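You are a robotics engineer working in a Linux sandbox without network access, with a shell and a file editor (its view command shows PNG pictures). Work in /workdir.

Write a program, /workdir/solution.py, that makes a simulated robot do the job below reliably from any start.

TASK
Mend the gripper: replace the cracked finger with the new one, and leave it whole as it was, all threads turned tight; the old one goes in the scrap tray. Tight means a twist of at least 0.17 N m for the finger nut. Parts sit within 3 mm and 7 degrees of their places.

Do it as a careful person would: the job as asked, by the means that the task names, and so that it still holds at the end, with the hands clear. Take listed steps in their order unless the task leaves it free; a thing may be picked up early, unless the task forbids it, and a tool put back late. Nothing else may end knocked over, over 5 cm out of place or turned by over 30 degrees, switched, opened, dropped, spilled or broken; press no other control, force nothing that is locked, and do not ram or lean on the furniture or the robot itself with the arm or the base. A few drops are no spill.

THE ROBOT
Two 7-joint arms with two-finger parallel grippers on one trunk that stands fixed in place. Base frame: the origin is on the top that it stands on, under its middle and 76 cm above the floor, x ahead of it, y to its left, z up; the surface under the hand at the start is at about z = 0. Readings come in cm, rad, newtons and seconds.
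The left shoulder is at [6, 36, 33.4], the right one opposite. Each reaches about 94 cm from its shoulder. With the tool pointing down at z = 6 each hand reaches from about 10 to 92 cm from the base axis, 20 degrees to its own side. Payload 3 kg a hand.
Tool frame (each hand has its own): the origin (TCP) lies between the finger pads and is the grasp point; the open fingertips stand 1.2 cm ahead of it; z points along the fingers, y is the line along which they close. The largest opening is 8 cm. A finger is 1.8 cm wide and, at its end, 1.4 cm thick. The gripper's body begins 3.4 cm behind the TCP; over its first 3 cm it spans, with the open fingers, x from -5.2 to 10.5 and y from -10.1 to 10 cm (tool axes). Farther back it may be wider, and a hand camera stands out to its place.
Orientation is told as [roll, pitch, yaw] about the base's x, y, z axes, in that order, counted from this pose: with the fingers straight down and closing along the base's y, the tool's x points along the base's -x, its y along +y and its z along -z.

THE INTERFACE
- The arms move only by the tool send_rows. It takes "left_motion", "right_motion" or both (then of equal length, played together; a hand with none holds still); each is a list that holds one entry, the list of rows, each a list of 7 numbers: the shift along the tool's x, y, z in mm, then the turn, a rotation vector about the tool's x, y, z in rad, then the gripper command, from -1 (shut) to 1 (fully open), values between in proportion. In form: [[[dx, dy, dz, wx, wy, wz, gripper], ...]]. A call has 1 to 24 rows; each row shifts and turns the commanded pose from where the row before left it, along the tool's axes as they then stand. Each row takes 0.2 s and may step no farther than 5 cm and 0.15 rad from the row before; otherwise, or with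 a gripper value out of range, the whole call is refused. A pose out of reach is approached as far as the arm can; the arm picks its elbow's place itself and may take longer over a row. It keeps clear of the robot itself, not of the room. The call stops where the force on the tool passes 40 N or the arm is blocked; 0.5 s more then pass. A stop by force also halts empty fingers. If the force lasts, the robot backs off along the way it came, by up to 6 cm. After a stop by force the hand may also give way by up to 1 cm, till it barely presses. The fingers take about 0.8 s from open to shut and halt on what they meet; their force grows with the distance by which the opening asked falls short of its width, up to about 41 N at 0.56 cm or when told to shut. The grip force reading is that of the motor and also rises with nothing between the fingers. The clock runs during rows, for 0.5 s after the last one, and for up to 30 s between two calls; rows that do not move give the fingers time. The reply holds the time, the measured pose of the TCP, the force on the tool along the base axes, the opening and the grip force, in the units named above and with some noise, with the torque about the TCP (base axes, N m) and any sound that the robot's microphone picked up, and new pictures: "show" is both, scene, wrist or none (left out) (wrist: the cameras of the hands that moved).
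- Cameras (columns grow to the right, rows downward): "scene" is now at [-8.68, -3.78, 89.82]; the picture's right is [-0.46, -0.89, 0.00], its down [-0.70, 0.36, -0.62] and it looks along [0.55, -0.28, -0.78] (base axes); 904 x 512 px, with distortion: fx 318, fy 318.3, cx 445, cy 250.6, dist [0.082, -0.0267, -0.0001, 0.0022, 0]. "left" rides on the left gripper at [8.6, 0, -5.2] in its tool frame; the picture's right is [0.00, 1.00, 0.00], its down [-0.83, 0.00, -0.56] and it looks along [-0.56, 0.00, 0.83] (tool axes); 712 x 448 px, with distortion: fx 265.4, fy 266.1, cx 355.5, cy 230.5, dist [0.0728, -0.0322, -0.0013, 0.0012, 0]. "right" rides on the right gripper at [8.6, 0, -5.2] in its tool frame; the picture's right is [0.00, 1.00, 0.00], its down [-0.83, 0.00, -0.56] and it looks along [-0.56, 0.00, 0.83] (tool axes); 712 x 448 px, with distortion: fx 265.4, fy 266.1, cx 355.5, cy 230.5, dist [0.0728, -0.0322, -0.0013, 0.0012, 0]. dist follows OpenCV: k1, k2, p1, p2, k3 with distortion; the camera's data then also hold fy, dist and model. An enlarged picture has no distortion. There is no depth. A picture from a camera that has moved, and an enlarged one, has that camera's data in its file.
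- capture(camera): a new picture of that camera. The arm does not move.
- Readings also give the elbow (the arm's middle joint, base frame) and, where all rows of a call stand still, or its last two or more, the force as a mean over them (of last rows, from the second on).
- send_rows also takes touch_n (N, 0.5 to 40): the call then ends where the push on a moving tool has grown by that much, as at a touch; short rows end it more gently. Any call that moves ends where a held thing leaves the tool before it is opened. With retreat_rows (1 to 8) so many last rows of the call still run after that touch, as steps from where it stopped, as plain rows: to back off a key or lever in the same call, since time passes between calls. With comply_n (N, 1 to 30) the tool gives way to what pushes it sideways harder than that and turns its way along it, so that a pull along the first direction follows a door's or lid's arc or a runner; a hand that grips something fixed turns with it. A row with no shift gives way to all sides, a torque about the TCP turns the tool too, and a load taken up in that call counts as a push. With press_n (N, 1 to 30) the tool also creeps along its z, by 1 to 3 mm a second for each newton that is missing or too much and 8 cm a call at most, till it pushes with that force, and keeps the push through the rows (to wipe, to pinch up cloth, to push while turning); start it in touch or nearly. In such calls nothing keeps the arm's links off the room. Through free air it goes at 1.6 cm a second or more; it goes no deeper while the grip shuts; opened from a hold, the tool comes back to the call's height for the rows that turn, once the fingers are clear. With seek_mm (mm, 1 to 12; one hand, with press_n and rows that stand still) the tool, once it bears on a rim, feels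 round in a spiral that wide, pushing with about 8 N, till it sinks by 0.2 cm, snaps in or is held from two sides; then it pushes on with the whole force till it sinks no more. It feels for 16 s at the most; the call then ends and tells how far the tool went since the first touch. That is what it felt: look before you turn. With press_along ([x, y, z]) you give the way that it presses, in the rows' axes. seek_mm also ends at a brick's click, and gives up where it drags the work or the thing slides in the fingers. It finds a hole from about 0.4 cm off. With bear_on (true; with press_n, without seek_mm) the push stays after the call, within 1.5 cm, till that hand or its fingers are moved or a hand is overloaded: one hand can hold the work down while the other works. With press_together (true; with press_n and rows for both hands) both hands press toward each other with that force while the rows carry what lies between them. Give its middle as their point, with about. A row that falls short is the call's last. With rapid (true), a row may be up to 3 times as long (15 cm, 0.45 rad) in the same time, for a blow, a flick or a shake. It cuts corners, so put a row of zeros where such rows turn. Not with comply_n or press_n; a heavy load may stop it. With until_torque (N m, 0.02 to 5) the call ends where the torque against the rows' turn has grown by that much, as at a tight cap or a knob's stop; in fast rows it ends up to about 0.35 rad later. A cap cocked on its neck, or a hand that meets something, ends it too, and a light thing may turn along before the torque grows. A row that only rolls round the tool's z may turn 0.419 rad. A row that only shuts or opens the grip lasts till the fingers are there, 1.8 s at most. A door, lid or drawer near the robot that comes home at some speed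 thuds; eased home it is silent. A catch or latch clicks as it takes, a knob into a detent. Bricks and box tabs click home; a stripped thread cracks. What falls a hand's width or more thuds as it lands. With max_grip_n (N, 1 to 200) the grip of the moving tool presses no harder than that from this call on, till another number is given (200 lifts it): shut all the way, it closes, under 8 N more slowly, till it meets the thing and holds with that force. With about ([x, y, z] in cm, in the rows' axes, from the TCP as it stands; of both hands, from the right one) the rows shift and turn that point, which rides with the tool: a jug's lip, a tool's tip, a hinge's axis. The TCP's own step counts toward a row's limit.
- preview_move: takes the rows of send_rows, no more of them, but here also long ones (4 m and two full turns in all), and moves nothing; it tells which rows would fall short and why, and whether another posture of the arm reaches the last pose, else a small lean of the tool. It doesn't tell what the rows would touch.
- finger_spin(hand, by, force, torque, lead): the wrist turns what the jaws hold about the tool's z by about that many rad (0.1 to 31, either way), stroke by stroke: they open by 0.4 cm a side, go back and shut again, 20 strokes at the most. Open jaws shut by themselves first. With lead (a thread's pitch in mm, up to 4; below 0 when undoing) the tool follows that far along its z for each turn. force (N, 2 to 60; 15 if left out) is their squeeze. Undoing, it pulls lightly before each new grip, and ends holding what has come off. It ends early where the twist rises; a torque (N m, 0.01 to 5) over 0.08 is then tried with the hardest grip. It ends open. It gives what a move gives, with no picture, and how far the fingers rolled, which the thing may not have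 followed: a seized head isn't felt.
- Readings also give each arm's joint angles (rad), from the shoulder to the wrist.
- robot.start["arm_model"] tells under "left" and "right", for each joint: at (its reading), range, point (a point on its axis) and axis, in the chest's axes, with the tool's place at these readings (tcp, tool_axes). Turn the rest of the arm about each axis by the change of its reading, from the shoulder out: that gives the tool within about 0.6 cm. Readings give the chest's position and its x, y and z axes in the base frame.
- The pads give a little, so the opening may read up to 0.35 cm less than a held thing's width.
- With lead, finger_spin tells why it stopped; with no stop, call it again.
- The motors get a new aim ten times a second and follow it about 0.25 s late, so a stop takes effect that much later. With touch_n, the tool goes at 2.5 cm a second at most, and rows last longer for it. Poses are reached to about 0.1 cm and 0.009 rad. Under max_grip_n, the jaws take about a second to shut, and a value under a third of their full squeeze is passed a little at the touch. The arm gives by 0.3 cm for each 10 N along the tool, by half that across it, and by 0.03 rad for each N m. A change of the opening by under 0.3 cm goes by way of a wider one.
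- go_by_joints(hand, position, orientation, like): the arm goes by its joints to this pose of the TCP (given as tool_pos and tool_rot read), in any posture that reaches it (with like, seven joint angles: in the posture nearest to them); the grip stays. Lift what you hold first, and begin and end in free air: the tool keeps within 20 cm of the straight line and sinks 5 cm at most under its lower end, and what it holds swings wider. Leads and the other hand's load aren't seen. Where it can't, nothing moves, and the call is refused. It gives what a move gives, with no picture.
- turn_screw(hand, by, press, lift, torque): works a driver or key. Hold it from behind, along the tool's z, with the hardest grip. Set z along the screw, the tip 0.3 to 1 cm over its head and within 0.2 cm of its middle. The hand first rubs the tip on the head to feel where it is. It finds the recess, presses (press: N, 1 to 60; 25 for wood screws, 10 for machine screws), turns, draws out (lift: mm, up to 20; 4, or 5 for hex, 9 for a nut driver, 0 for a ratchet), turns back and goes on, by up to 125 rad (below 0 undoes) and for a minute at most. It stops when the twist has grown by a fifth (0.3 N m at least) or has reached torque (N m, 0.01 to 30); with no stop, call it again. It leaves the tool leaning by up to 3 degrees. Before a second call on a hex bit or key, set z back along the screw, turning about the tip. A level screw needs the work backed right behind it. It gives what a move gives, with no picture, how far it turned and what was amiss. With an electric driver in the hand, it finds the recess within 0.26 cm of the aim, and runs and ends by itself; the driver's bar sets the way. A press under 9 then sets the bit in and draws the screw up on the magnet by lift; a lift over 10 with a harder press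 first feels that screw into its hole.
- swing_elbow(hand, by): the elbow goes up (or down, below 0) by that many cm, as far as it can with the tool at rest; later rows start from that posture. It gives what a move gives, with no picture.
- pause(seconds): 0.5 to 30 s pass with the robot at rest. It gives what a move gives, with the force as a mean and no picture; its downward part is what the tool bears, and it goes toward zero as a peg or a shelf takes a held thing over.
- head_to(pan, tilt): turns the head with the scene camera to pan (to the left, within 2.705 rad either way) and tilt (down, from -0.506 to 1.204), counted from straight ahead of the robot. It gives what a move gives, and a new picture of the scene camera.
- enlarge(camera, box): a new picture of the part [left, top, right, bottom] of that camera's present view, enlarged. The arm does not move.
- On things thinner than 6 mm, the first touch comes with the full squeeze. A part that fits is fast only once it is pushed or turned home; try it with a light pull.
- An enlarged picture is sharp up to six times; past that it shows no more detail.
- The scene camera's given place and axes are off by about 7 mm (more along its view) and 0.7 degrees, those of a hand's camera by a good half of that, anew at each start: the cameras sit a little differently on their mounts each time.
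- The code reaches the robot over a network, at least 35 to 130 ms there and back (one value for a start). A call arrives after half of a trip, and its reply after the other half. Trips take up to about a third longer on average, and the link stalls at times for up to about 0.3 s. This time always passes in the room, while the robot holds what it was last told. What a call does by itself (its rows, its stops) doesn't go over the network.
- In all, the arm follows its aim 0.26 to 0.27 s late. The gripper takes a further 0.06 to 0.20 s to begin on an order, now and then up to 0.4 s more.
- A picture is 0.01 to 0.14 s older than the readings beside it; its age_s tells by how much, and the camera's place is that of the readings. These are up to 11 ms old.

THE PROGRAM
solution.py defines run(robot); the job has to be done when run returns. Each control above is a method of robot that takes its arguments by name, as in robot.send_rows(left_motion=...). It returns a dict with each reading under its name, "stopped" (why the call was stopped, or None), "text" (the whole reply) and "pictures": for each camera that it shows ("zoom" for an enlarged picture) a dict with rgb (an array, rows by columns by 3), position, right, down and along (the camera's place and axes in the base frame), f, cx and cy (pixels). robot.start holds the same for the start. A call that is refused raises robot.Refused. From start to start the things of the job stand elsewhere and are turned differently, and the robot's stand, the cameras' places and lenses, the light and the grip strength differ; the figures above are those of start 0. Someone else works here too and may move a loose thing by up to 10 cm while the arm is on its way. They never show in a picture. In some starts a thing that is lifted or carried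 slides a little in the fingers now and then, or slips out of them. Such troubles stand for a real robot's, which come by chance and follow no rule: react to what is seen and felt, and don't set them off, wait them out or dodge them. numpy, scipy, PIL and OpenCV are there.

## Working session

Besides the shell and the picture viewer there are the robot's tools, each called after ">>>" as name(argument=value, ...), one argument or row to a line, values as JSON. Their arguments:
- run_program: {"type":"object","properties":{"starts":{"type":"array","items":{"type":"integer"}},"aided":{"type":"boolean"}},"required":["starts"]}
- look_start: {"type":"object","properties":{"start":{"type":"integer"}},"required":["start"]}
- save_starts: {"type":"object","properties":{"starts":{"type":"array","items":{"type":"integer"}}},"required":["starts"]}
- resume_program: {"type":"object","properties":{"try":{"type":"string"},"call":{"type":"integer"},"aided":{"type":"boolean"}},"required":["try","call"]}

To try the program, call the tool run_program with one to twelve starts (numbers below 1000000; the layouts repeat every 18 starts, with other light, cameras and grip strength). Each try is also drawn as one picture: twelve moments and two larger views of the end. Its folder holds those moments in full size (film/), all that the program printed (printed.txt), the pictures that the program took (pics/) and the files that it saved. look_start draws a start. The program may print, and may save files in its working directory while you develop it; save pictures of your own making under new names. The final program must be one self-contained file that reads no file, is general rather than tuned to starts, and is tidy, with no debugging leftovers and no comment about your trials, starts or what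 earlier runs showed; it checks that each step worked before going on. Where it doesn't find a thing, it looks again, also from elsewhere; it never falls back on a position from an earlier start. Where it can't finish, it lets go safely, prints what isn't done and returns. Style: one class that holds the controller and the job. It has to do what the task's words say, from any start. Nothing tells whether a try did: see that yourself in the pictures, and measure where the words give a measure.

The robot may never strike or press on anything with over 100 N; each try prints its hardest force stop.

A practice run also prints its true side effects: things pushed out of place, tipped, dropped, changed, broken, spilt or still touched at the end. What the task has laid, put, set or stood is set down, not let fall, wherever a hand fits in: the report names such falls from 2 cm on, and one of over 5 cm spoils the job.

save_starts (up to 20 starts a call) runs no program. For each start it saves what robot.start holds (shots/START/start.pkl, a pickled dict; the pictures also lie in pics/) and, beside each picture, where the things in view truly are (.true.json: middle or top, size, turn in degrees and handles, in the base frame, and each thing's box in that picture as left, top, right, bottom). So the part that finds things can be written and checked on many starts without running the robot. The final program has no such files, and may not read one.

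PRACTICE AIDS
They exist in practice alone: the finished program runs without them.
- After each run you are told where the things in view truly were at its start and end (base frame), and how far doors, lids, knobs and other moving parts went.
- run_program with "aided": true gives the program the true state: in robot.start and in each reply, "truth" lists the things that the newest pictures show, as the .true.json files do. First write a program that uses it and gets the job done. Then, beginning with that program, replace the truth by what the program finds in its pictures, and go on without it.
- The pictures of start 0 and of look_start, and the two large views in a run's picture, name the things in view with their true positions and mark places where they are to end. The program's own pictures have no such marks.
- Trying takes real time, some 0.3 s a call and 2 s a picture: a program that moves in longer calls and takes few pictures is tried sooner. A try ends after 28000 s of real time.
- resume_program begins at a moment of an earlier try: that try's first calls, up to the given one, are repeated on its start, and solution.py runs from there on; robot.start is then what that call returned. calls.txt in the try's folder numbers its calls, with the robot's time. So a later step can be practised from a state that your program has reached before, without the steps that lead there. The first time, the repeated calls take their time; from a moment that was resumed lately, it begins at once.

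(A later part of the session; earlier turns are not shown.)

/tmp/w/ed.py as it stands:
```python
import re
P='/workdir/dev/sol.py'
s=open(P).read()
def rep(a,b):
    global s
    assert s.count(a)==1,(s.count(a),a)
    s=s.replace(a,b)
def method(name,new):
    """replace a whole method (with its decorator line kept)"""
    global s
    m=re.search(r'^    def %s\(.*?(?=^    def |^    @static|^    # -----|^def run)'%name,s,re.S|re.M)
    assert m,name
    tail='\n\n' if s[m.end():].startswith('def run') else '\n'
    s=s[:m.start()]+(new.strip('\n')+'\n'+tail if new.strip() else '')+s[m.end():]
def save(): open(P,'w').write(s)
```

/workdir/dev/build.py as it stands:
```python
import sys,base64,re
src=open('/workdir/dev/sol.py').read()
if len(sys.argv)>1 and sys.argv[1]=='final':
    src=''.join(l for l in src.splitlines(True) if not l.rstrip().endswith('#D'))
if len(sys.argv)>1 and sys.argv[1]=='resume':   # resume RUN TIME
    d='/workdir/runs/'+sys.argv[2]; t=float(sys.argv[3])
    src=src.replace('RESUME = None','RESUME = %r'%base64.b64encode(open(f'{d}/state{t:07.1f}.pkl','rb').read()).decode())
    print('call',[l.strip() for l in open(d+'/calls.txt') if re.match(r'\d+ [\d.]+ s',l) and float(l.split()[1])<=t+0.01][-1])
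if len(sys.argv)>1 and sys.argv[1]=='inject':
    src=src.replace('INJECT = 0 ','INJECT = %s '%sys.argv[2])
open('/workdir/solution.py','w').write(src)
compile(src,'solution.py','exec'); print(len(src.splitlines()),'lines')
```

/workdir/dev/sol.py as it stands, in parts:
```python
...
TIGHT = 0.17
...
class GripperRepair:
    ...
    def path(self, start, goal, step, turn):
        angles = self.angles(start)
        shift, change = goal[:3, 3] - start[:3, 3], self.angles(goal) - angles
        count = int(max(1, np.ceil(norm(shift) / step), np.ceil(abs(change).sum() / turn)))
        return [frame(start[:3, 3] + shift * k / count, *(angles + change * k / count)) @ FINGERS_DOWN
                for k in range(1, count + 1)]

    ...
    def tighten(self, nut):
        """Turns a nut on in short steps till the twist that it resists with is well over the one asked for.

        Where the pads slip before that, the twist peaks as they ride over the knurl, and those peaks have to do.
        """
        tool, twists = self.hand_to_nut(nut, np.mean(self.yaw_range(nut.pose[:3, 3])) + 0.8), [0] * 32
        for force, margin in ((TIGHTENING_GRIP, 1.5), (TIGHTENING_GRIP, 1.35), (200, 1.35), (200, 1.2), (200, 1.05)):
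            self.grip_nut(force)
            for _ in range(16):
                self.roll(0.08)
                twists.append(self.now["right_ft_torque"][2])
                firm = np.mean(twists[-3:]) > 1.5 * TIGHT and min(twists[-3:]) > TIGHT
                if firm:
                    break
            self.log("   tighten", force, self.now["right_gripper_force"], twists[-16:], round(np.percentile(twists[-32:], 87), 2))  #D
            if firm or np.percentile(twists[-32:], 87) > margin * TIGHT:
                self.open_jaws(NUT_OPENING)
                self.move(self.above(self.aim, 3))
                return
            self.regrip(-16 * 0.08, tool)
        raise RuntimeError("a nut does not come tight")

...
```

>>> run_program(
  starts=[1000,1001,1002,1003,1004,1005,1006,1007,1008,1009,1010,1011],
  aided=false,
)

```text
start 1000: the program ran to its end; ended at 1300 s after 934 calls; force stops 0; side effects: none; picture: runs/028_start1000/film.png
truly, at the start (base frame, cm): new finger middle [59.7, -34.1, 4.1], turned -131.0 degrees; clamp bar middle [57.5, -21.1, 11.1], turned 45.0 degrees; new finger middle [49.1, -29.4, 12.9], turned -135.0 degrees; clamp bar middle [47.9, -30.6, 11.1], turned 45.0 degrees; finger nut middle [59.1, -22.6, 13.3], turned 45.0 degrees; finger nut middle [55.9, -19.4, 13.3], turned 45.0 degrees; finger nut middle [49.5, -32.3, 13.3], turned 45.0 degrees; finger nut middle [46.2, -29.0, 13.3], turned 45.0 degrees; cracked finger middle [56.2, -22.3, 12.9], turned 45.0 degrees; scrap tray top [39.6, -41.7, 1.3], turned 45.0 degrees; scrap tray middle [39.6, -41.7, 2.4], turned 45.0 degrees; gripper middle [52.7, -25.8, 6.9], turned 45.0 degrees; gripper leaflet middle [28.6, -4.9, 13.3], turned 42.0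 degrees; gripper service board middle [54.8, -27.9, 0.5], turned 45.0 degrees
truly, at the end (base frame, cm): new finger middle [56.5, -22.3, 12.9], turned 45.0 degrees; clamp bar middle [57.8, -21.2, 11.1], turned 45.0 degrees; new finger middle [49.3, -29.3, 12.9], turned -136.0 degrees; clamp bar middle [48.0, -30.6, 11.1], turned 44.0 degrees; finger nut middle [59.4, -22.7, 13.3], turned 110.0 degrees; finger nut middle [56.1, -19.4, 13.3], turned 88.0 degrees; finger nut middle [49.6, -32.2, 13.3], turned 24.0 degrees; finger nut middle [46.4, -28.9, 13.3], turned 25.0 degrees; cracked finger middle [39.7, -41.8, 4.5], turned 135.0 degrees; scrap tray top [39.7, -41.7, 1.3], turned 45.0 degrees; gripper middle [52.9, -25.8, 6.9], turned 44.0 degrees; gripper service board middle [54.9, -28.0, 0.5], turned 45.0 degrees; scrap tray middle [39.7, -41.7, 2.4], turned 45.0 degrees; gripper leaflet middle [28.6, -4.9, 13.3], turned 42.0 degrees; flat wooden bar middle [45.5, 28.6, 0.8], turned 72.0 degrees; small play cup middle [36.1, 39.9, 3.0], turned 45.0 degrees
The gripper is mended.

start 1001: the program ran to its end; ended at 1205 s after 857 calls; force stops 0; side effects: none; picture: runs/028_start1001/film.png
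truly, at the start (base frame, cm): new finger middle [71.3, -22.5, 4.1], turned -139.0 degrees; clamp bar middle [57.5, -21.1, 11.1], turned 45.0 degrees; new finger middle [49.1, -29.3, 12.9], turned -135.0 degrees; clamp bar middle [47.9, -30.6, 11.1], turned 45.0 degrees; finger nut middle [59.1, -22.6, 13.3], turned 45.0 degrees; finger nut middle [55.9, -19.4, 13.3], turned 45.0 degrees; finger nut middle [49.5, -32.2, 13.3], turned 45.0 degrees; finger nut middle [46.2, -29.0, 13.3], turned 45.0 degrees; cracked finger middle [56.2, -22.3, 12.9], turned 45.0 degrees; scrap tray top [39.6, -41.7, 1.3], turned 45.0 degrees; gripper middle [52.7, -25.8, 6.9], turned 45.0 degrees; gripper leaflet middle [30.1, -3.6, 13.3], turned 37.0 degrees; gripper service board middle [54.8, -27.9, 0.5], turned 45.0 degrees; scrap tray middle [39.6, -41.7, 2.4], turned 45.0 degrees; toy eggplant middle [68.9, 15.5, 1.6], turned 54.0 degrees; small screwdriver middle [54.2, 23.9, 0.7], turned 92.0 degrees
truly, at the end (base frame, cm): new finger middle [56.3, -22.2, 12.9], turned 44.0 degrees; clamp bar middle [57.7, -21.1, 11.1], turned 45.0 degrees; new finger middle [49.3, -29.3, 12.9], turned -135.0 degrees; clamp bar middle [48.0, -30.5, 11.1], turned 45.0 degrees; finger nut middle [59.3, -22.6, 13.3], turned 115.0 degrees; finger nut middle [56.0, -19.3, 13.3], turned 49.0 degrees; finger nut middle [49.6, -32.2, 13.3], turned 25.0 degrees; finger nut middle [46.4, -28.9, 13.3], turned 28.0 degrees; cracked finger middle [39.5, -41.9, 4.5], turned 135.0 degrees; scrap tray top [39.7, -41.7, 1.3], turned 45.0 degrees; gripper middle [52.8, -25.7, 6.9], turned 45.0 degrees; gripper service board middle [54.9, -27.9, 0.5], turned 45.0 degrees; scrap tray middle [39.7, -41.7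, 2.4], turned 45.0 degrees; gripper leaflet middle [30.1, -3.6, 13.3], turned 37.0 degrees; flat wooden bar middle [45.5, 28.6, 0.8], turned 72.0 degrees; small play cup middle [36.1, 39.9, 3.0], turned 45.0 degrees
The gripper is mended.

start 1002: the program ran to its end; ended at 1212 s after 886 calls; force stops 0; side effects: none; picture: runs/028_start1002/film.png
truly, at the start (base frame, cm): new finger middle [75.7, -23.8, 4.1], turned 65.0 degrees; clamp bar middle [57.5, -21.1, 11.1], turned 45.0 degrees; new finger middle [49.1, -29.3, 12.9], turned -135.0 degrees; clamp bar middle [47.9, -30.6, 11.1], turned 45.0 degrees; finger nut middle [59.1, -22.6, 13.3], turned 45.0 degrees; finger nut middle [55.9, -19.4, 13.3], turned 45.0 degrees; finger nut middle [49.5, -32.2, 13.3], turned 45.0 degrees; finger nut middle [46.2, -29.0, 13.3], turned 45.0 degrees; cracked finger middle [56.2, -22.3, 12.9], turned 45.0 degrees; scrap tray top [39.6, -41.7, 1.3], turned 45.0 degrees; toy eggplant middle [68.9, 15.5, 1.6], turned 54.0 degrees; gripper middle [52.7, -25.8, 6.9], turned 45.0 degrees; scrap tray middle [39.6, -41.7, 2.4], turned 45.0 degrees; small screwdriver middle [54.2, 23.9, 0.7], turned 92.0 degrees; toy carrot middle [70.2, 25.7, 2.0], turned 115.0 degrees; gripper service board middle [54.8, -27.9, 0.5], turned 45.0 degrees
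truly, at the end (base frame, cm): new finger middle [56.3, -22.1, 12.9], turned 45.0 degrees; clamp bar middle [57.6, -20.9, 11.1], turned 45.0 degrees; new finger middle [49.2, -29.1, 12.9], turned -135.0 degrees; clamp bar middle [47.9, -30.4, 11.1], turned 45.0 degrees; finger nut middle [59.2, -22.5, 13.3], turned 105.0 degrees; finger nut middle [56.0, -19.2, 13.3], turned 55.0 degrees; finger nut middle [49.5, -32.0, 13.3], turned 26.0 degrees; finger nut middle [46.3, -28.8, 13.3], turned 28.0 degrees; cracked finger middle [39.8, -41.6, 4.5], turned 135.0 degrees; scrap tray top [39.6, -41.6, 1.3], turned 45.0 degrees; gripper middle [52.7, -25.6, 6.9], turned 45.0 degrees; gripper service board middle [54.8, -27.8, 0.5], turned 45.0 degrees; scrap tray middle [39.6, -41.6, 2.4], turned 45.0 degrees; flat wooden bar middle [45.5, 28.6, 0.8], turned 72.0 degrees; marker middle [39.9, 24.5, 0.9], turned 128.0 degrees; gripper leaflet middle [27.9, -2.0, 13.3], turned 34.0 degrees
While trying to put on the finger nut: the finger nut slipped out of the hand.
The gripper is mended.

start 1003: the program ran to its end; ended at 1073 s after 747 calls; force stops 0; side effects: none; picture: runs/028_start1003/film.png
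truly, at the start (base frame, cm): new finger middle [58.1, -36.8, 4.1], turned -171.0 degrees; clamp bar middle [57.5, -21.1, 11.1], turned 45.0 degrees; new finger middle [49.1, -29.3, 12.9], turned -135.0 degrees; clamp bar middle [47.9, -30.6, 11.1], turned 45.0 degrees; finger nut middle [59.1, -22.6, 13.3], turned 45.0 degrees; finger nut middle [55.9, -19.4, 13.3], turned 45.0 degrees; finger nut middle [49.5, -32.2, 13.3], turned 45.0 degrees; finger nut middle [46.2, -29.0, 13.3], turned 45.0 degrees; cracked finger middle [56.2, -22.3, 12.9], turned 45.0 degrees; scrap tray top [39.6, -41.7, 1.3], turned 45.0 degrees; gripper leaflet middle [24.5, -7.0, 13.3], turned 52.0 degrees; scrap tray middle [39.6, -41.7, 2.4], turned 45.0 degrees; gripper middle [52.7, -25.8, 6.9], turned 45.0 degrees; gripper service board middle [54.8, -27.9, 0.5], turned 45.0 degrees
truly, at the end (base frame, cm): new finger middle [56.2, -22.3, 12.9], turned 45.0 degrees; clamp bar middle [57.6, -21.1, 11.1], turned 45.0 degrees; new finger middle [49.2, -29.4, 12.9], turned -135.0 degrees; clamp bar middle [47.9, -30.6, 11.1], turned 45.0 degrees; finger nut middle [59.2, -22.6, 13.3], turned 96.0 degrees; finger nut middle [55.9, -19.4, 13.3], turned 90.0 degrees; finger nut middle [49.5, -32.3, 13.3], turned 23.0 degrees; finger nut middle [46.3, -29.0, 13.3], turned 29.0 degrees; cracked finger middle [39.6, -41.7, 4.5], turned 135.0 degrees; scrap tray top [39.6, -41.7, 1.3], turned 45.0 degrees; gripper middle [52.7, -25.8, 6.9], turned 45.0 degrees; gripper service board middle [54.8, -28.0, 0.5], turned 45.0 degrees; scrap tray middle [39.6, -41.7, 2.4], turned 45.0 degrees; flat wooden bar middle [45.5, 28.6, 0.8], turned 72.0 degrees; small play cup middle [36.1, 39.9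, 3.0], turned 45.0 degrees; marker middle [39.9, 24.5, 0.9], turned 128.0 degrees
The gripper is mended.

start 1004: the program ran to its end; ended at 1446 s after 915 calls; force stops 0; side effects: none; picture: runs/028_start1004/film.png
truly, at the start (base frame, cm): new finger middle [63.2, -9.9, 4.1], turned -137.0 degrees; clamp bar middle [57.4, -21.0, 11.1], turned 45.0 degrees; new finger middle [49.1, -29.4, 12.9], turned -135.0 degrees; clamp bar middle [47.9, -30.6, 11.1], turned 45.0 degrees; finger nut middle [59.1, -22.6, 13.3], turned 45.0 degrees; finger nut middle [55.9, -19.4, 13.3], turned 45.0 degrees; finger nut middle [49.5, -32.3, 13.3], turned 45.0 degrees; finger nut middle [46.2, -29.0, 13.3], turned 45.0 degrees; cracked finger middle [56.2, -22.3, 12.9], turned 45.0 degrees; scrap tray top [39.6, -41.7, 1.3], turned 45.0 degrees; scrap tray middle [39.6, -41.7, 2.4], turned 45.0 degrees; gripper leaflet middle [29.8, -1.5, 13.3], turned 46.0 degrees; gripper middle [52.7, -25.8, 6.9], turned 45.0 degrees; gripper service board middle [54.8, -27.9, 0.5], turned 45.0 degrees
truly, at the end (base frame, cm): new finger middle [56.2, -22.2, 12.9], turned 45.0 degrees; clamp bar middle [57.4, -21.0, 11.1], turned 45.0 degrees; new finger middle [49.1, -29.3, 12.9], turned -135.0 degrees; clamp bar middle [47.8, -30.6, 11.1], turned 45.0 degrees; finger nut middle [59.0, -22.6, 13.3], turned -129.0 degrees; finger nut middle [55.8, -19.4, 13.3], turned 15.0 degrees; finger nut middle [49.5, -32.2, 13.3], turned 28.0 degrees; finger nut middle [46.2, -29.0, 13.3], turned 28.0 degrees; cracked finger middle [39.5, -41.6, 4.5], turned 135.0 degrees; scrap tray top [39.5, -41.7, 1.3], turned 45.0 degrees; gripper middle [52.6, -25.8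, 6.9], turned 45.0 degrees; gripper service board middle [54.7, -28.0, 0.5], turned 45.0 degrees; scrap tray middle [39.5, -41.7, 2.4], turned 45.0 degrees; flat wooden bar middle [45.5, 28.6, 0.8], turned 72.0 degrees; small play cup middle [36.1, 39.9, 3.0], turned 45.0 degrees; gripper leaflet middle [29.8, -1.5, 13.3], turned 46.0 degrees
While trying to put on the finger nut: the finger nut slipped out of the hand.
While trying to put on the finger nut: the finger nut slipped out of the hand.
The gripper is mended.

start 1005: the program ran to its end; ended at 1031 s after 701 calls; force stops 0; side effects: none; picture: runs/028_start1005/film.png
truly, at the start (base frame, cm): new finger middle [66.0, -31.9, 4.1], turned -109.0 degrees; clamp bar middle [57.5, -21.1, 11.1], turned 45.0 degrees; new finger middle [49.1, -29.4, 12.9], turned -135.0 degrees; clamp bar middle [47.9, -30.6, 11.1], turned 45.0 degrees; finger nut middle [59.1, -22.6, 13.3], turned 45.0 degrees; finger nut middle [55.9, -19.4, 13.3], turned 45.0 degrees; finger nut middle [49.5, -32.3, 13.3], turned 45.0 degrees; finger nut middle [46.2, -29.0, 13.3], turned 45.0 degrees; cracked finger middle [56.2, -22.3, 12.9], turned 45.0 degrees; scrap tray top [39.6, -41.7, 1.3], turned 45.0 degrees; scrap tray middle [39.6, -41.7, 2.4], turned 45.0 degrees; gripper middle [52.7, -25.8, 6.9], turned 45.0 degrees; gripper leaflet middle [26.8, -1.5, 13.3], turned 32.0 degrees; gripper service board middle [54.8, -27.9, 0.5], turned 45.0 degrees
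truly, at the end (base frame, cm): new finger middle [56.1, -22.3, 12.9], turned 46.0 degrees; clamp bar middle [57.3, -20.9, 11.1], turned 46.0 degrees; new finger middle [49.0, -29.4, 12.9], turned -134.0 degrees; clamp bar middle [47.8, -30.7, 11.1], turned 46.0 degrees; finger nut middle [58.9, -22.5, 13.3], turned 95.0 degrees; finger nut middle [55.6, -19.3, 13.3], turned 95.0 degrees; finger nut middle [49.4, -32.3, 13.3], turned 25.0 degrees; finger nut middle [46.1, -29.1, 13.3], turned 28.0 degrees; cracked finger middle [39.4, -41.7, 4.5], turned 135.0 degrees; scrap tray top [39.5, -41.8, 1.3], turned 45.0 degrees; gripper middle [52.5, -25.8, 6.9], turned 46.0 degrees; gripper service board middle [54.7, -28.0, 0.5], turned 45.0 degrees; scrap tray middle [39.5, -41.8, 2.4], turned 45.0 degrees; flat wooden bar middle [45.5, 28.6, 0.8], turned 72.0 degrees; small play cup middle [36.1, 39.9, 3.0], turned 45.0 degrees; marker middle [39.9, 24.5, 0.9], turned 128.0 degrees
The gripper is mended.

start 1006: the program ran to its end; ended at 1261 s after 874 calls; force stops 0; side effects: none; picture: runs/028_start1006/film.png
truly, at the start (base frame, cm): new finger middle [65.9, -15.9, 4.1], turned -66.0 degrees; clamp bar middle [57.5, -21.1, 11.1], turned 45.0 degrees; new finger middle [49.1, -29.4, 12.9], turned -135.0 degrees; clamp bar middle [47.9, -30.6, 11.1], turned 45.0 degrees; finger nut middle [59.1, -22.6, 13.3], turned 45.0 degrees; finger nut middle [55.9, -19.4, 13.3], turned 45.0 degrees; finger nut middle [49.5, -32.3, 13.3], turned 45.0 degrees; finger nut middle [46.2, -29.0, 13.3], turned 45.0 degrees; cracked finger middle [56.2, -22.3, 12.9], turned 45.0 degrees; scrap tray top [39.6, -41.7, 1.3], turned 45.0 degrees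; gripper leaflet middle [41.7, -3.5, 13.3], turned 44.0 degrees; scrap tray middle [39.6, -41.7, 2.4], turned 45.0 degrees; gripper middle [52.7, -25.8, 6.9], turned 45.0 degrees; gripper service board middle [54.8, -27.9, 0.5], turned 45.0 degrees; toy eggplant middle [68.9, 15.5, 1.6], turned 54.0 degrees; small screwdriver middle [54.2, 23.9, 0.7], turned 92.0 degrees
truly, at the end (base frame, cm): new finger middle [56.2, -22.1, 12.9], turned 45.0 degrees; clamp bar middle [57.5, -21.0, 11.1], turned 45.0 degrees; new finger middle [49.2, -29.3, 12.9], turned -135.0 degrees; clamp bar middle [47.9, -30.5, 11.1], turned 45.0 degrees; finger nut middle [59.1, -22.6, 13.3], turned 100.0 degrees; finger nut middle [55.9, -19.3, 13.3], turned 101.0 degrees; finger nut middle [49.5, -32.2, 13.3], turned 24.0 degrees; finger nut middle [46.3, -28.9, 13.3], turned 29.0 degrees; cracked finger middle [39.4, -41.7, 4.5], turned 134.0 degrees; scrap tray top [39.6, -41.7, 1.3], turned 45.0 degrees; gripper middle [52.7, -25.7, 6.9], turned 45.0 degrees; gripper leaflet middle [41.7, -3.5, 13.3], turned 44.0 degrees; gripper service board middle [54.8, -27.9, 0.5], turned 45.0 degrees; scrap tray middle [39.6, -41.7, 2.4], turned 45.0 degrees; flat wooden bar middle [45.5, 28.6, 0.8], turned 72.0 degrees; small play cup middle [36.1, 39.9, 3.0], turned 45.0 degrees
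While trying to put on the clamp bar: the clamp bar slipped out of the hand.
The gripper is mended.

start 1007: the program ran to its end; ended at 1238 s after 899 calls; force stops 0; side effects: none; picture: runs/028_start1007/film.png
truly, at the start (base frame, cm): new finger middle [82.1, -17.6, 4.1], turned -151.0 degrees; clamp bar middle [57.5, -21.1, 11.1], turned 45.0 degrees; new finger middle [49.1, -29.4, 12.9], turned -135.0 degrees; clamp bar middle [47.9, -30.6, 11.1], turned 45.0 degrees; finger nut middle [59.1, -22.6, 13.3], turned 45.0 degrees; finger nut middle [55.9, -19.4, 13.3], turned 45.0 degrees; finger nut middle [49.5, -32.3, 13.3], turned 45.0 degrees; finger nut middle [46.2, -29.0, 13.3], turned 45.0 degrees; cracked finger middle [56.2, -22.3, 12.9], turned 45.0 degrees; scrap tray top [39.6, -41.7, 1.3], turned 45.0 degrees; scrap tray middle [39.6, -41.7, 2.4], turned 45.0 degrees; gripper middle [52.7, -25.8, 6.9], turned 45.0 degrees; gripper leaflet middle [27.0, -5.9, 13.3], turned 48.0 degrees; gripper service board middle [54.8, -27.9, 0.5], turned 45.0 degrees; toy eggplant middle [68.9, 15.5, 1.6], turned 54.0 degrees; small screwdriver middle [54.2, 23.9, 0.7], turned 92.0 degrees
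truly, at the end (base frame, cm): new finger middle [56.1, -22.3, 12.9], turned 46.0 degrees; clamp bar middle [57.2, -21.0, 11.1], turned 46.0 degrees; new finger middle [49.0, -29.4, 12.9], turned -134.0 degrees; clamp bar middle [47.7, -30.7, 11.1], turned 45.0 degrees; finger nut middle [58.9, -22.6, 13.3], turned 86.0 degrees; finger nut middle [55.6, -19.4, 13.3], turned 97.0 degrees; finger nut middle [49.4, -32.3, 13.3], turned 27.0 degrees; finger nut middle [46.1, -29.1, 13.3], turned 29.0 degrees; cracked finger middle [39.5, -41.7, 4.5], turned 135.0 degrees; scrap tray top [39.5, -41.8, 1.3], turned 45.0 degrees; gripper middle [52.5, -25.9, 6.9], turned 45.0 degrees; gripper service board middle [54.7, -28.1, 0.5], turned 45.0 degrees; scrap tray middle [39.5, -41.8, 2.4], turned 45.0 degrees; flat wooden bar middle [45.5, 28.6, 0.8], turned 72.0 degrees; small play cup middle [36.1, 39.9, 3.0], turned 45.0 degrees; gripper leaflet middle [27.0, -5.9, 13.3], turned 48.0 degrees
The gripper is mended.

start 1008: the program ran to its end; ended at 1279 s after 872 calls; force stops 0; side effects: none; picture: runs/028_start1008/film.png
truly, at the start (base frame, cm): new finger middle [65.5, -36.1, 4.1], turned -168.0 degrees; clamp bar middle [57.5, -21.1, 11.1], turned 45.0 degrees; new finger middle [49.1, -29.4, 12.9], turned -135.0 degrees; clamp bar middle [47.9, -30.6, 11.1], turned 45.0 degrees; finger nut middle [59.1, -22.6, 13.3], turned 45.0 degrees; finger nut middle [55.9, -19.4, 13.3], turned 45.0 degrees; finger nut middle [49.5, -32.3, 13.3], turned 45.0 degrees; finger nut middle [46.2, -29.0, 13.3], turned 45.0 degrees; cracked finger middle [56.2, -22.3, 12.9], turned 45.0 degrees; scrap tray top [39.6, -41.7, 1.3], turned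 45.0 degrees; scrap tray middle [39.6, -41.7, 2.4], turned 45.0 degrees; gripper middle [52.7, -25.8, 6.9], turned 45.0 degrees; gripper leaflet middle [27.4, -4.5, 13.3], turned 30.0 degrees; gripper service board middle [54.8, -27.9, 0.5], turned 45.0 degrees; toy eggplant middle [68.9, 15.5, 1.6], turned 54.0 degrees; small screwdriver middle [54.2, 23.9, 0.7], turned 92.0 degrees
truly, at the end (base frame, cm): new finger middle [56.5, -22.2, 12.9], turned 44.0 degrees; clamp bar middle [57.8, -21.0, 11.1], turned 45.0 degrees; new finger middle [49.3, -29.1, 12.9], turned -136.0 degrees; clamp bar middle [48.0, -30.4, 11.1], turned 44.0 degrees; finger nut middle [59.4, -22.5, 13.3], turned 96.0 degrees; finger nut middle [56.2, -19.3, 13.3], turned 98.0 degrees; finger nut middle [49.6, -32.0, 13.3], turned 23.0 degrees; finger nut middle [46.4, -28.8, 13.3], turned 26.0 degrees; cracked finger middle [39.7, -41.8, 4.5], turned 135.0 degrees; scrap tray top [39.7, -41.6, 1.3], turned 45.0 degrees; gripper middle [52.9, -25.7, 6.9], turned 44.0 degrees; gripper service board middle [55.0, -27.9, 0.5], turned 45.0 degrees; scrap tray middle [39.7, -41.6, 2.4], turned 45.0 degrees; flat wooden bar middle [45.5, 28.6, 0.8], turned 72.0 degrees; small play cup middle [36.1, 39.9, 3.0], turned 45.0 degrees; marker middle [39.9, 24.5, 0.9], turned 128.0 degrees
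The gripper is mended.

start 1009: the program ran to its end; ended at 1016 s after 686 calls; force stops 0; side effects: none; picture: runs/028_start1009/film.png
truly, at the start (base frame, cm): new finger middle [75.5, -12.8, 4.1], turned -9.0 degrees; clamp bar middle [57.5, -21.1, 11.1], turned 45.0 degrees; new finger middle [49.1, -29.4, 12.9], turned -135.0 degrees; clamp bar middle [47.9, -30.6, 11.1], turned 45.0 degrees; finger nut middle [59.1, -22.6, 13.3], turned 45.0 degrees; finger nut middle [55.9, -19.4, 13.3], turned 45.0 degrees; finger nut middle [49.5, -32.3, 13.3], turned 45.0 degrees; finger nut middle [46.2, -29.0, 13.3], turned 45.0 degrees; cracked finger middle [56.2, -22.3, 12.9], turned 45.0 degrees; scrap tray top [39.6, -41.7, 1.3], turned 45.0 degrees; scrap tray middle [39.6, -41.7, 2.4], turned 45.0 degrees; gripper leaflet middle [28.8, -5.3, 13.3], turned 56.0 degrees; gripper middle [52.7, -25.8, 6.9], turned 45.0 degrees; gripper service board middle [54.8, -27.9, 0.5], turned 45.0 degrees; toy eggplant middle [68.9, 15.5, 1.6], turned 54.0 degrees; small screwdriver middle [54.2, 23.9, 0.7], turned 92.0 degrees
truly, at the end (base frame, cm): new finger middle [56.3, -22.4, 12.9], turned 45.0 degrees; clamp bar middle [57.6, -21.1, 11.1], turned 45.0 degrees; new finger middle [49.2, -29.4, 12.9], turned -135.0 degrees; clamp bar middle [47.9, -30.7, 11.1], turned 45.0 degrees; finger nut middle [59.2, -22.7, 13.3], turned 96.0 degrees; finger nut middle [55.9, -19.4, 13.3], turned 65.0 degrees; finger nut middle [49.5, -32.3, 13.3], turned 25.0 degrees; finger nut middle [46.3, -29.0, 13.3], turned 28.0 degrees; cracked finger middle [39.5, -41.8, 4.5], turned 135.0 degrees; scrap tray top [39.6, -41.8, 1.3], turned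 45.0 degrees; gripper middle [52.7, -25.9, 6.9], turned 45.0 degrees; gripper service board middle [54.8, -28.0, 0.5], turned 45.0 degrees; scrap tray middle [39.6, -41.8, 2.4], turned 45.0 degrees; gripper leaflet middle [28.8, -5.3, 13.3], turned 56.0 degrees; flat wooden bar middle [45.5, 28.6, 0.8], turned 72.0 degrees; small play cup middle [36.1, 39.9, 3.0], turned 45.0 degrees
The gripper is mended.

start 1010: the program ran to its end; ended at 1118 s after 776 calls; force stops 0; side effects: none; picture: runs/028_start1010/film.png
truly, at the start (base frame, cm): new finger middle [77.1, -10.9, 4.1], turned 9.0 degrees; clamp bar middle [57.5, -21.1, 11.1], turned 45.0 degrees; new finger middle [49.1, -29.4, 12.9], turned -135.0 degrees; clamp bar middle [47.9, -30.6, 11.1], turned 45.0 degrees; finger nut middle [59.1, -22.6, 13.3], turned 45.0 degrees; finger nut middle [55.9, -19.4, 13.3], turned 45.0 degrees; finger nut middle [49.5, -32.3, 13.3], turned 45.0 degrees; finger nut middle [46.2, -29.0, 13.3], turned 45.0 degrees; cracked finger middle [56.2, -22.3, 12.9], turned 45.0 degrees; scrap tray top [39.6, -41.7, 1.3], turned 45.0 degrees; gripper leaflet middle [42.3, -3.7, 13.3], turned 45.0 degrees; scrap tray middle [39.6, -41.7, 2.4], turned 45.0 degrees; gripper middle [52.7, -25.8, 6.9], turned 45.0 degrees; gripper service board middle [54.8, -27.9, 0.5], turned 45.0 degrees
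truly, at the end (base frame, cm): new finger middle [56.2, -22.1, 12.9], turned 45.0 degrees; clamp bar middle [57.5, -20.9, 11.1], turned 45.0 degrees; new finger middle [49.1, -29.3, 12.9], turned -135.0 degrees; clamp bar middle [47.9, -30.5, 11.1], turned 45.0 degrees; finger nut middle [59.1, -22.5, 13.3], turned 56.0 degrees; finger nut middle [55.8, -19.3, 13.3], turned 103.0 degrees; finger nut middle [49.5, -32.1, 13.3], turned 26.0 degrees; finger nut middle [46.2, -28.9, 13.3], turned 28.0 degrees; cracked finger middle [39.7, -41.7, 4.5], turned 136.0 degrees; scrap tray top [39.6, -41.7, 1.3], turned 45.0 degrees; gripper middle [52.7, -25.7, 6.9], turned 45.0 degrees; gripper service board middle [54.8, -27.9, 0.5], turned 45.0 degrees; gripper leaflet middle [42.3, -3.7, 13.3], turned 45.0 degrees; scrap tray middle [39.6, -41.7, 2.4], turned 45.0 degrees; flat wooden bar middle [45.5, 28.6, 0.8], turned 72.0 degrees; small play cup middle [36.1, 39.9, 3.0], turned 45.0 degrees
The gripper is mended.

start 1011: the program ran to its end; ended at 1036 s after 705 calls; force stops 0; side effects: none; picture: runs/028_start1011/film.png
truly, at the start (base frame, cm): new finger middle [65.7, -32.7, 4.1], turned -28.0 degrees; clamp bar middle [57.5, -21.1, 11.1], turned 45.0 degrees; new finger middle [49.1, -29.4, 12.9], turned -135.0 degrees; clamp bar middle [47.9, -30.6, 11.1], turned 45.0 degrees; finger nut middle [59.1, -22.6, 13.3], turned 45.0 degrees; finger nut middle [55.9, -19.4, 13.3], turned 45.0 degrees; finger nut middle [49.5, -32.3, 13.3], turned 45.0 degrees; finger nut middle [46.2, -29.0, 13.3], turned 45.0 degrees; cracked finger middle [56.2, -22.3, 12.9], turned 45.0 degrees; scrap tray top [39.6, -41.7, 1.3], turned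 45.0 degrees; scrap tray middle [39.6, -41.7, 2.4], turned 45.0 degrees; gripper middle [52.7, -25.8, 6.9], turned 45.0 degrees; gripper service board middle [54.8, -27.9, 0.5], turned 45.0 degrees; gripper leaflet middle [23.6, -7.4, 13.3], turned 33.0 degrees; toy eggplant middle [68.9, 15.5, 1.6], turned 54.0 degrees; small screwdriver middle [54.2, 23.9, 0.7], turned 92.0 degrees
truly, at the end (base frame, cm): new finger middle [56.4, -22.4, 12.9], turned 44.0 degrees; clamp bar middle [57.6, -21.0, 11.1], turned 45.0 degrees; new finger middle [49.3, -29.4, 12.9], turned -135.0 degrees; clamp bar middle [48.0, -30.7, 11.1], turned 45.0 degrees; finger nut middle [59.3, -22.8, 13.3], turned 98.0 degrees; finger nut middle [56.1, -19.5, 13.3], turned 95.0 degrees; finger nut middle [49.6, -32.3, 13.3], turned 26.0 degrees; finger nut middle [46.4, -29.0, 13.3], turned 28.0 degrees; cracked finger middle [39.6, -41.7, 4.5], turned 135.0 degrees; scrap tray top [39.7, -41.8, 1.3], turned 45.0 degrees; gripper middle [52.8, -25.9, 6.9], turned 44.0 degrees; gripper service board middle [54.9, -28.0, 0.5], turned 45.0 degrees; scrap tray middle [39.7, -41.8, 2.4], turned 45.0 degrees; flat wooden bar middle [45.5, 28.6, 0.8], turned 72.0 degrees; small play cup middle [36.1, 39.9, 3.0], turned 45.0 degrees; marker middle [39.9, 24.5, 0.9], turned 128.0 degrees
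The gripper is mended.
```

```bash
cd /workdir && cmp solution.py dev/final_028.py && echo same; ls runs/028_start1004 runs/028_start1004/film; tail -25 runs/028_start1004/calls.txt | cut -c1-300; cat dev/mj.py
```

```text
same
runs/028_start1004:
calls.txt
film
film.png
pics
printed.txt
solution.py

runs/028_start1004/film:
00_0s.png
01_46s.png
02_86s.png
03_146s.png
04_231s.png
05_321s.png
06_492s.png
07_645s.png
08_813s.png
09_1003s.png
10_1174s.png
11_1446s.png
891 1415.8 s send_rows
892 1417.2 s send_rows
893 1418.1 s send_rows
894 1418.9 s send_rows
895 1419.7 s send_rows
896 1420.6 s send_rows
897 1422.0 s send_rows
898 1422.9 s send_rows
899 1426.3 s send_rows
900 1427.2 s send_rows
901 1428.2 s send_rows
902 1428.3 s enlarge
903 1430.2 s send_rows
904 1431.2 s send_rows
905 1431.3 s enlarge
906 1433.2 s send_rows
907 1434.2 s send_rows
908 1434.3 s enlarge
909 1439.2 s send_rows
910 1441.2 s send_rows
911 1443.1 s send_rows
912 1444.2 s send_rows
913 1444.2 s enlarge
914 1445.1 s send_rows
915 1446.0 s send_rows
import sys,glob,cv2,numpy as np,os
# mj.py cols width file-globs...
cols,w=int(sys.argv[1]),int(sys.argv[2])
fs=[f for p in sys.argv[3:] for f in sorted(glob.glob(p))]
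ims=[]
for f in fs:
    im=cv2.imread(f); s=min(w/im.shape[1], w*0.8/im.shape[0]); im=cv2.resize(im,None,fx=s,fy=s,interpolation=cv2.INTER_AREA)
    c=np.zeros((int(w*0.8)+1,w+1,3),np.uint8); c[:im.shape[0],:im.shape[1]]=im
    cv2.putText(c,'/'.join(f.split('/')[-2:])[-42:],(3,14),0,0.45,(0,0,0),3); cv2.putText(c,'/'.join(f.split('/')[-2:])[-42:],(3,14),0,0.45,(0,255,255),1)
    ims.append(c)
while len(ims)%cols: ims.append(np.zeros_like(ims[0]))
cv2.imwrite('/workdir/pics/m.png',np.vstack([np.hstack(ims[i:i+cols]) for i in range(0,len(ims),cols)]))
print(len(fs))
```

View /workdir/runs/028_start1004/film.png

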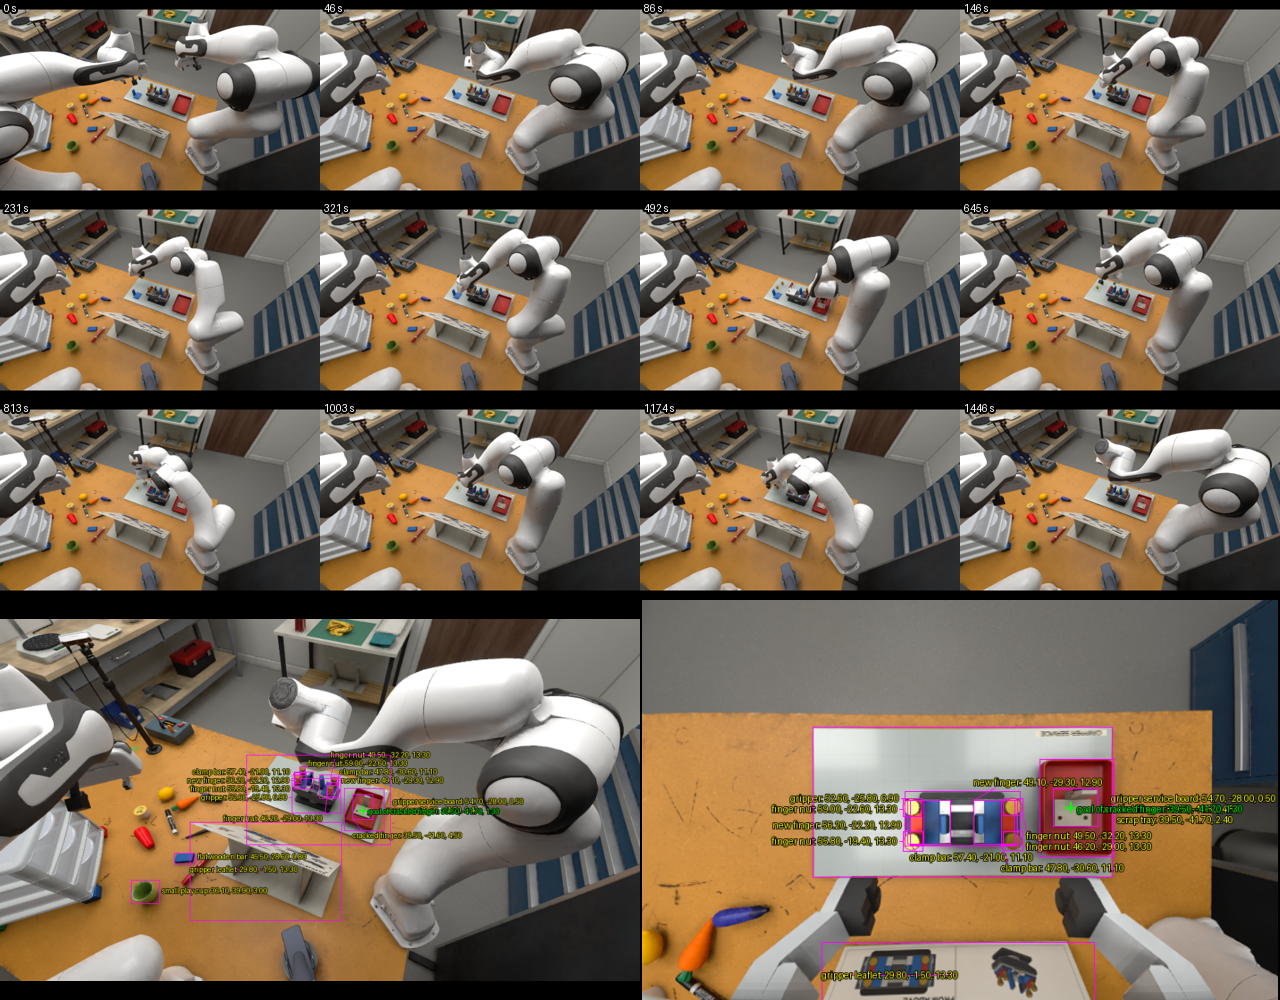

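```bash
cd /workdir && python3 - <<'E'
import glob,os,cv2,numpy as np
rows=[]
for s in range(1000,1012):
    fs=sorted(glob.glob(f'runs/028_start{s}/pics/*_zoom.png'),key=lambda f:int(os.path.basename(f).split('_')[0]))
    tiles=[]
    for f,w in ((fs[-1],380),(fs[-3],240)):
        im=cv2.imread(f); k=min(w/im.shape[1],230/im.shape[0]); im=cv2.resize(im,None,fx=k,fy=k,interpolation=cv2.INTER_AREA)
        c=np.zeros((232,w+2,3),np.uint8); c[:im.shape[0],:im.shape[1]]=im; tiles.append(c)
    t=np.hstack(tiles); cv2.putText(t,str(s),(3,16),0,0.6,(0,0,0),3); cv2.putText(t,str(s),(3,16),0,0.6,(0,255,255),1); rows.append(t)
cv2.imwrite('pics/ends028.png',np.vstack([np.hstack(rows[i:i+3]) for i in range(0,12,3)]))
E
for s in 1000 1002 1004 1006; do echo $s; cat runs/028_start$s/printed.txt; done; grep -h "tighten " runs/027_start14[3-6]/log.txt | cut -c1-200 | head -20
```

```text
1000
The gripper is mended.
1002
While trying to put on the finger nut: the finger nut slipped out of the hand.
The gripper is mended.
1004
While trying to put on the finger nut: the finger nut slipped out of the hand.
While trying to put on the finger nut: the finger nut slipped out of the hand.
The gripper is mended.
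1006
While trying to put on the clamp bar: the clamp bar slipped out of the hand.
The gripper is mended.
 1920.3 STEP tighten the new finger's nuts
 1959.8    tighten 32 28.9 [0.12, 0.1, 0.02, 0.12, 0.15, 0.18, 0.21, 0.26, 0.16, 0.18, 0.13, 0.12, 0.3, 0.26, 0.13, 0.14] 0.18
 1976.6    tighten 32 28.6 [0.16, 0.1, 0.11, 0.24, 0.12, 0.04, 0.05, 0.23, 0.3, 0.14, 0.19, 0.08, 0.17, 0.3, 0.18, 0.08] 0.26
 2000.2    tighten 32 29.8 [0.05, 0.05, 0.1, 0.12, 0.25, 0.17, 0.24, 0.18, 0.23, 0.13, 0.17, 0.27, 0.24, 0.13, 0.04, 0.2] 0.23
 2014.8    tighten 32 30.8 [0.04, 0.2, 0.17, 0.3, 0.24, 0.15, 0.11, 0.14, 0.15, 0.25, 0.22, 0.17, 0.15, 0.29, 0.28, 0.21] 0.25
 2016.5 STEP tighten the other finger's nuts
 2058.9    tighten 32 28.8 [0.07, 0.17, 0.17, 0.25, 0.3, 0.2, 0.11, 0.04, 0.16, 0.32, 0.27, 0.15, 0.11, 0.14, 0.3, 0.24] 0.25
 2063.6    tighten 32 29.2 [0.17, 0.17, 0.25, 0.3, 0.2, 0.11, 0.04, 0.16, 0.32, 0.27, 0.15, 0.11, 0.14, 0.3, 0.24, 0.3] 0.27
 2087.2    tighten 32 30.6 [0.08, 0.18, 0.23, 0.33, 0.19, 0.2, 0.11, 0.16, 0.22, 0.24, 0.12, 0.12, 0.22, 0.25, 0.16, 0.16] 0.22
 2096.3    tighten 32 29.6 [0.11, 0.16, 0.22, 0.24, 0.12, 0.12, 0.22, 0.25, 0.16, 0.16, 0.12, 0.19, 0.02, 0.2, 0.34, 0.25] 0.24
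 1170.6 STEP tighten the new finger's nuts
 1202.5    tighten 32 34.7 [0, 0, 0, 0, 0, 0, 0, 0, 0, 0, 0, 0, 0.12, 0.2, 0.35, 0.34] 0.0
 1221.2    tighten 32 34.9 [0, 0, 0, 0, 0, 0, 0, 0, 0, 0.02, 0.05, 0.09, 0.23, 0.2, 0.25, 0.33] 0.09
 1224.2 STEP tighten the other finger's nuts
 1255.3    tighten 32 35.2 [0, 0, 0, 0, 0, 0, 0, 0, 0, 0, 0.11, 0.18, 0.12, 0.25, 0.3, 0.38] 0.12
 1268.8    tighten 32 35.0 [0, 0, 0, 0, 0, 0, 0, 0, 0, 0, 0, 0.1, 0.13, 0.21, 0.35, 0.38] 0.1
```

View /workdir/pics/ends028.png

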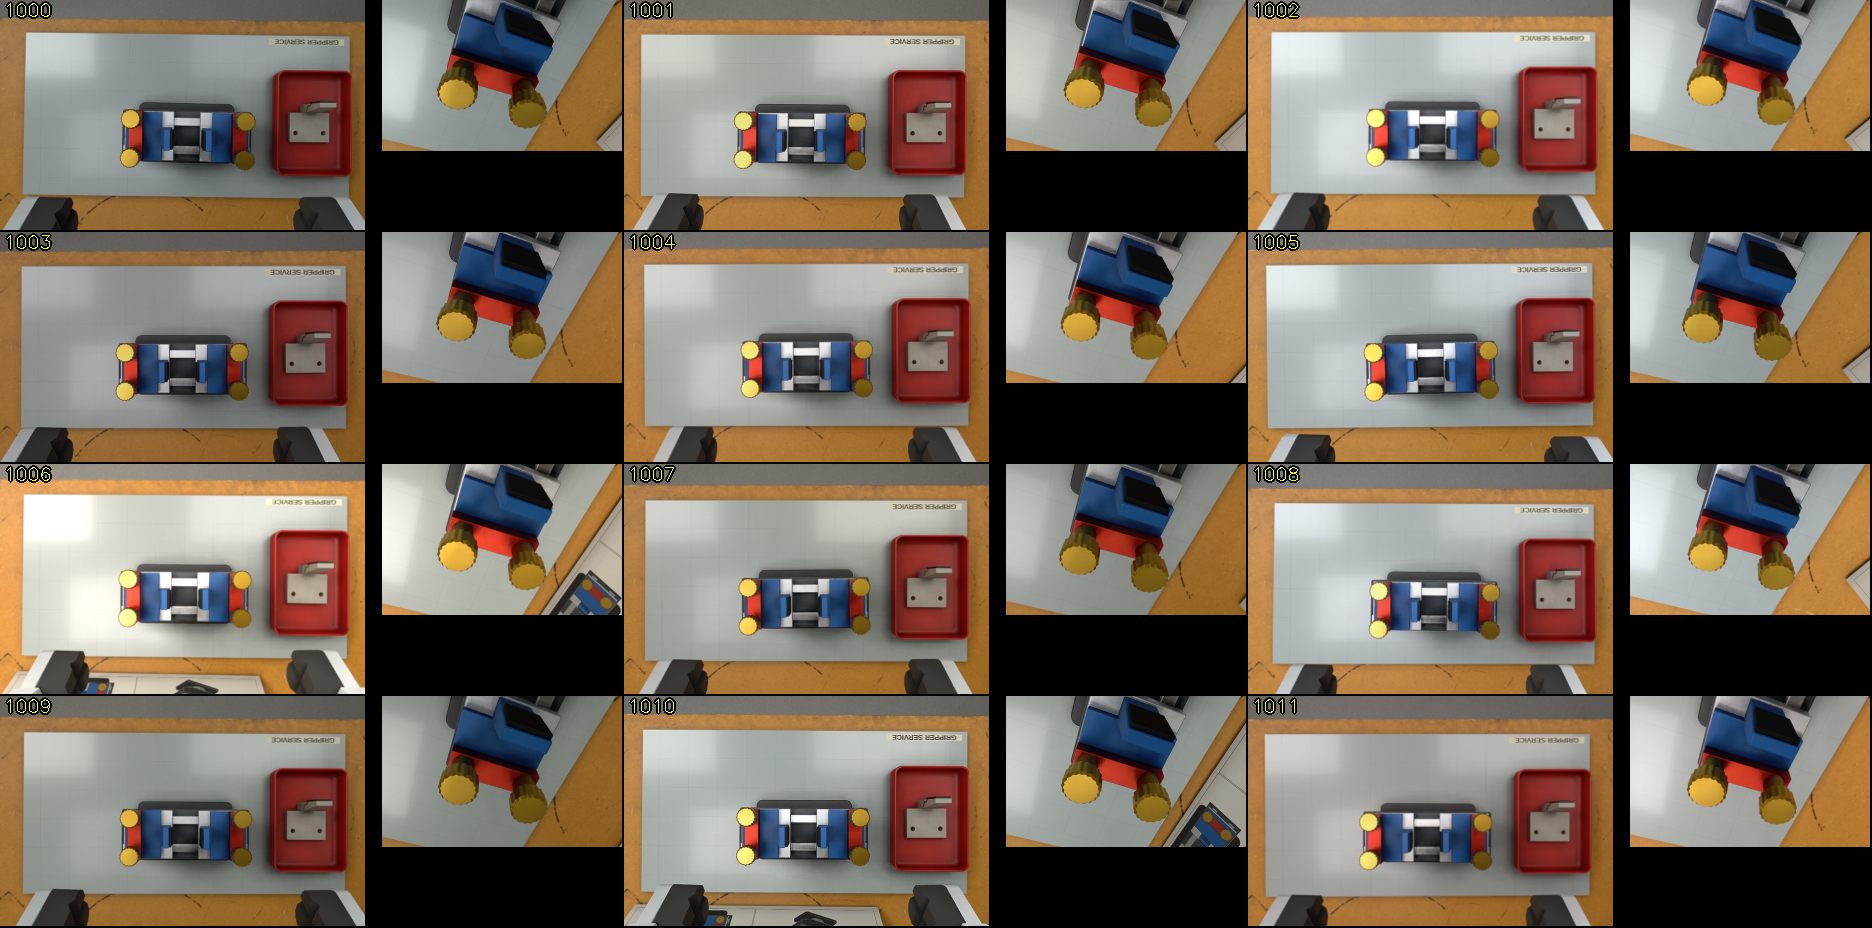

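```bash
cd /tmp/w && python3 - <<'E'
exec(open('/tmp/w/ed.py').read())
rep("""            if firm or np.percentile(twists[-32:], 87) > margin * TIGHT:
""","""            twist = np.mean(twists[-3:]) if firm else np.percentile(twists[-32:], 87)
            if twist > margin * TIGHT:
                print(f"A {nut.name} is tightened with {twist:.2f} N m.")
""")
save()
E
cd /workdir && python3 dev/build.py final && diff dev/final_028.py solution.py; cp solution.py dev/final_029.py; cp dev/sol.py dev/sol_029.py; awk 'length>120' solution.py | wc -l; grep -n "open(\|#D\|truth" solution.py
```

```text
1510 lines
1390c1390,1392
<             if firm or np.percentile(twists[-32:], 87) > margin * TIGHT:
---
>             twist = np.mean(twists[-3:]) if firm else np.percentile(twists[-32:], 87)
>             if twist > margin * TIGHT:
>                 print(f"A {nut.name} is tightened with {twist:.2f} N m.")
0
```

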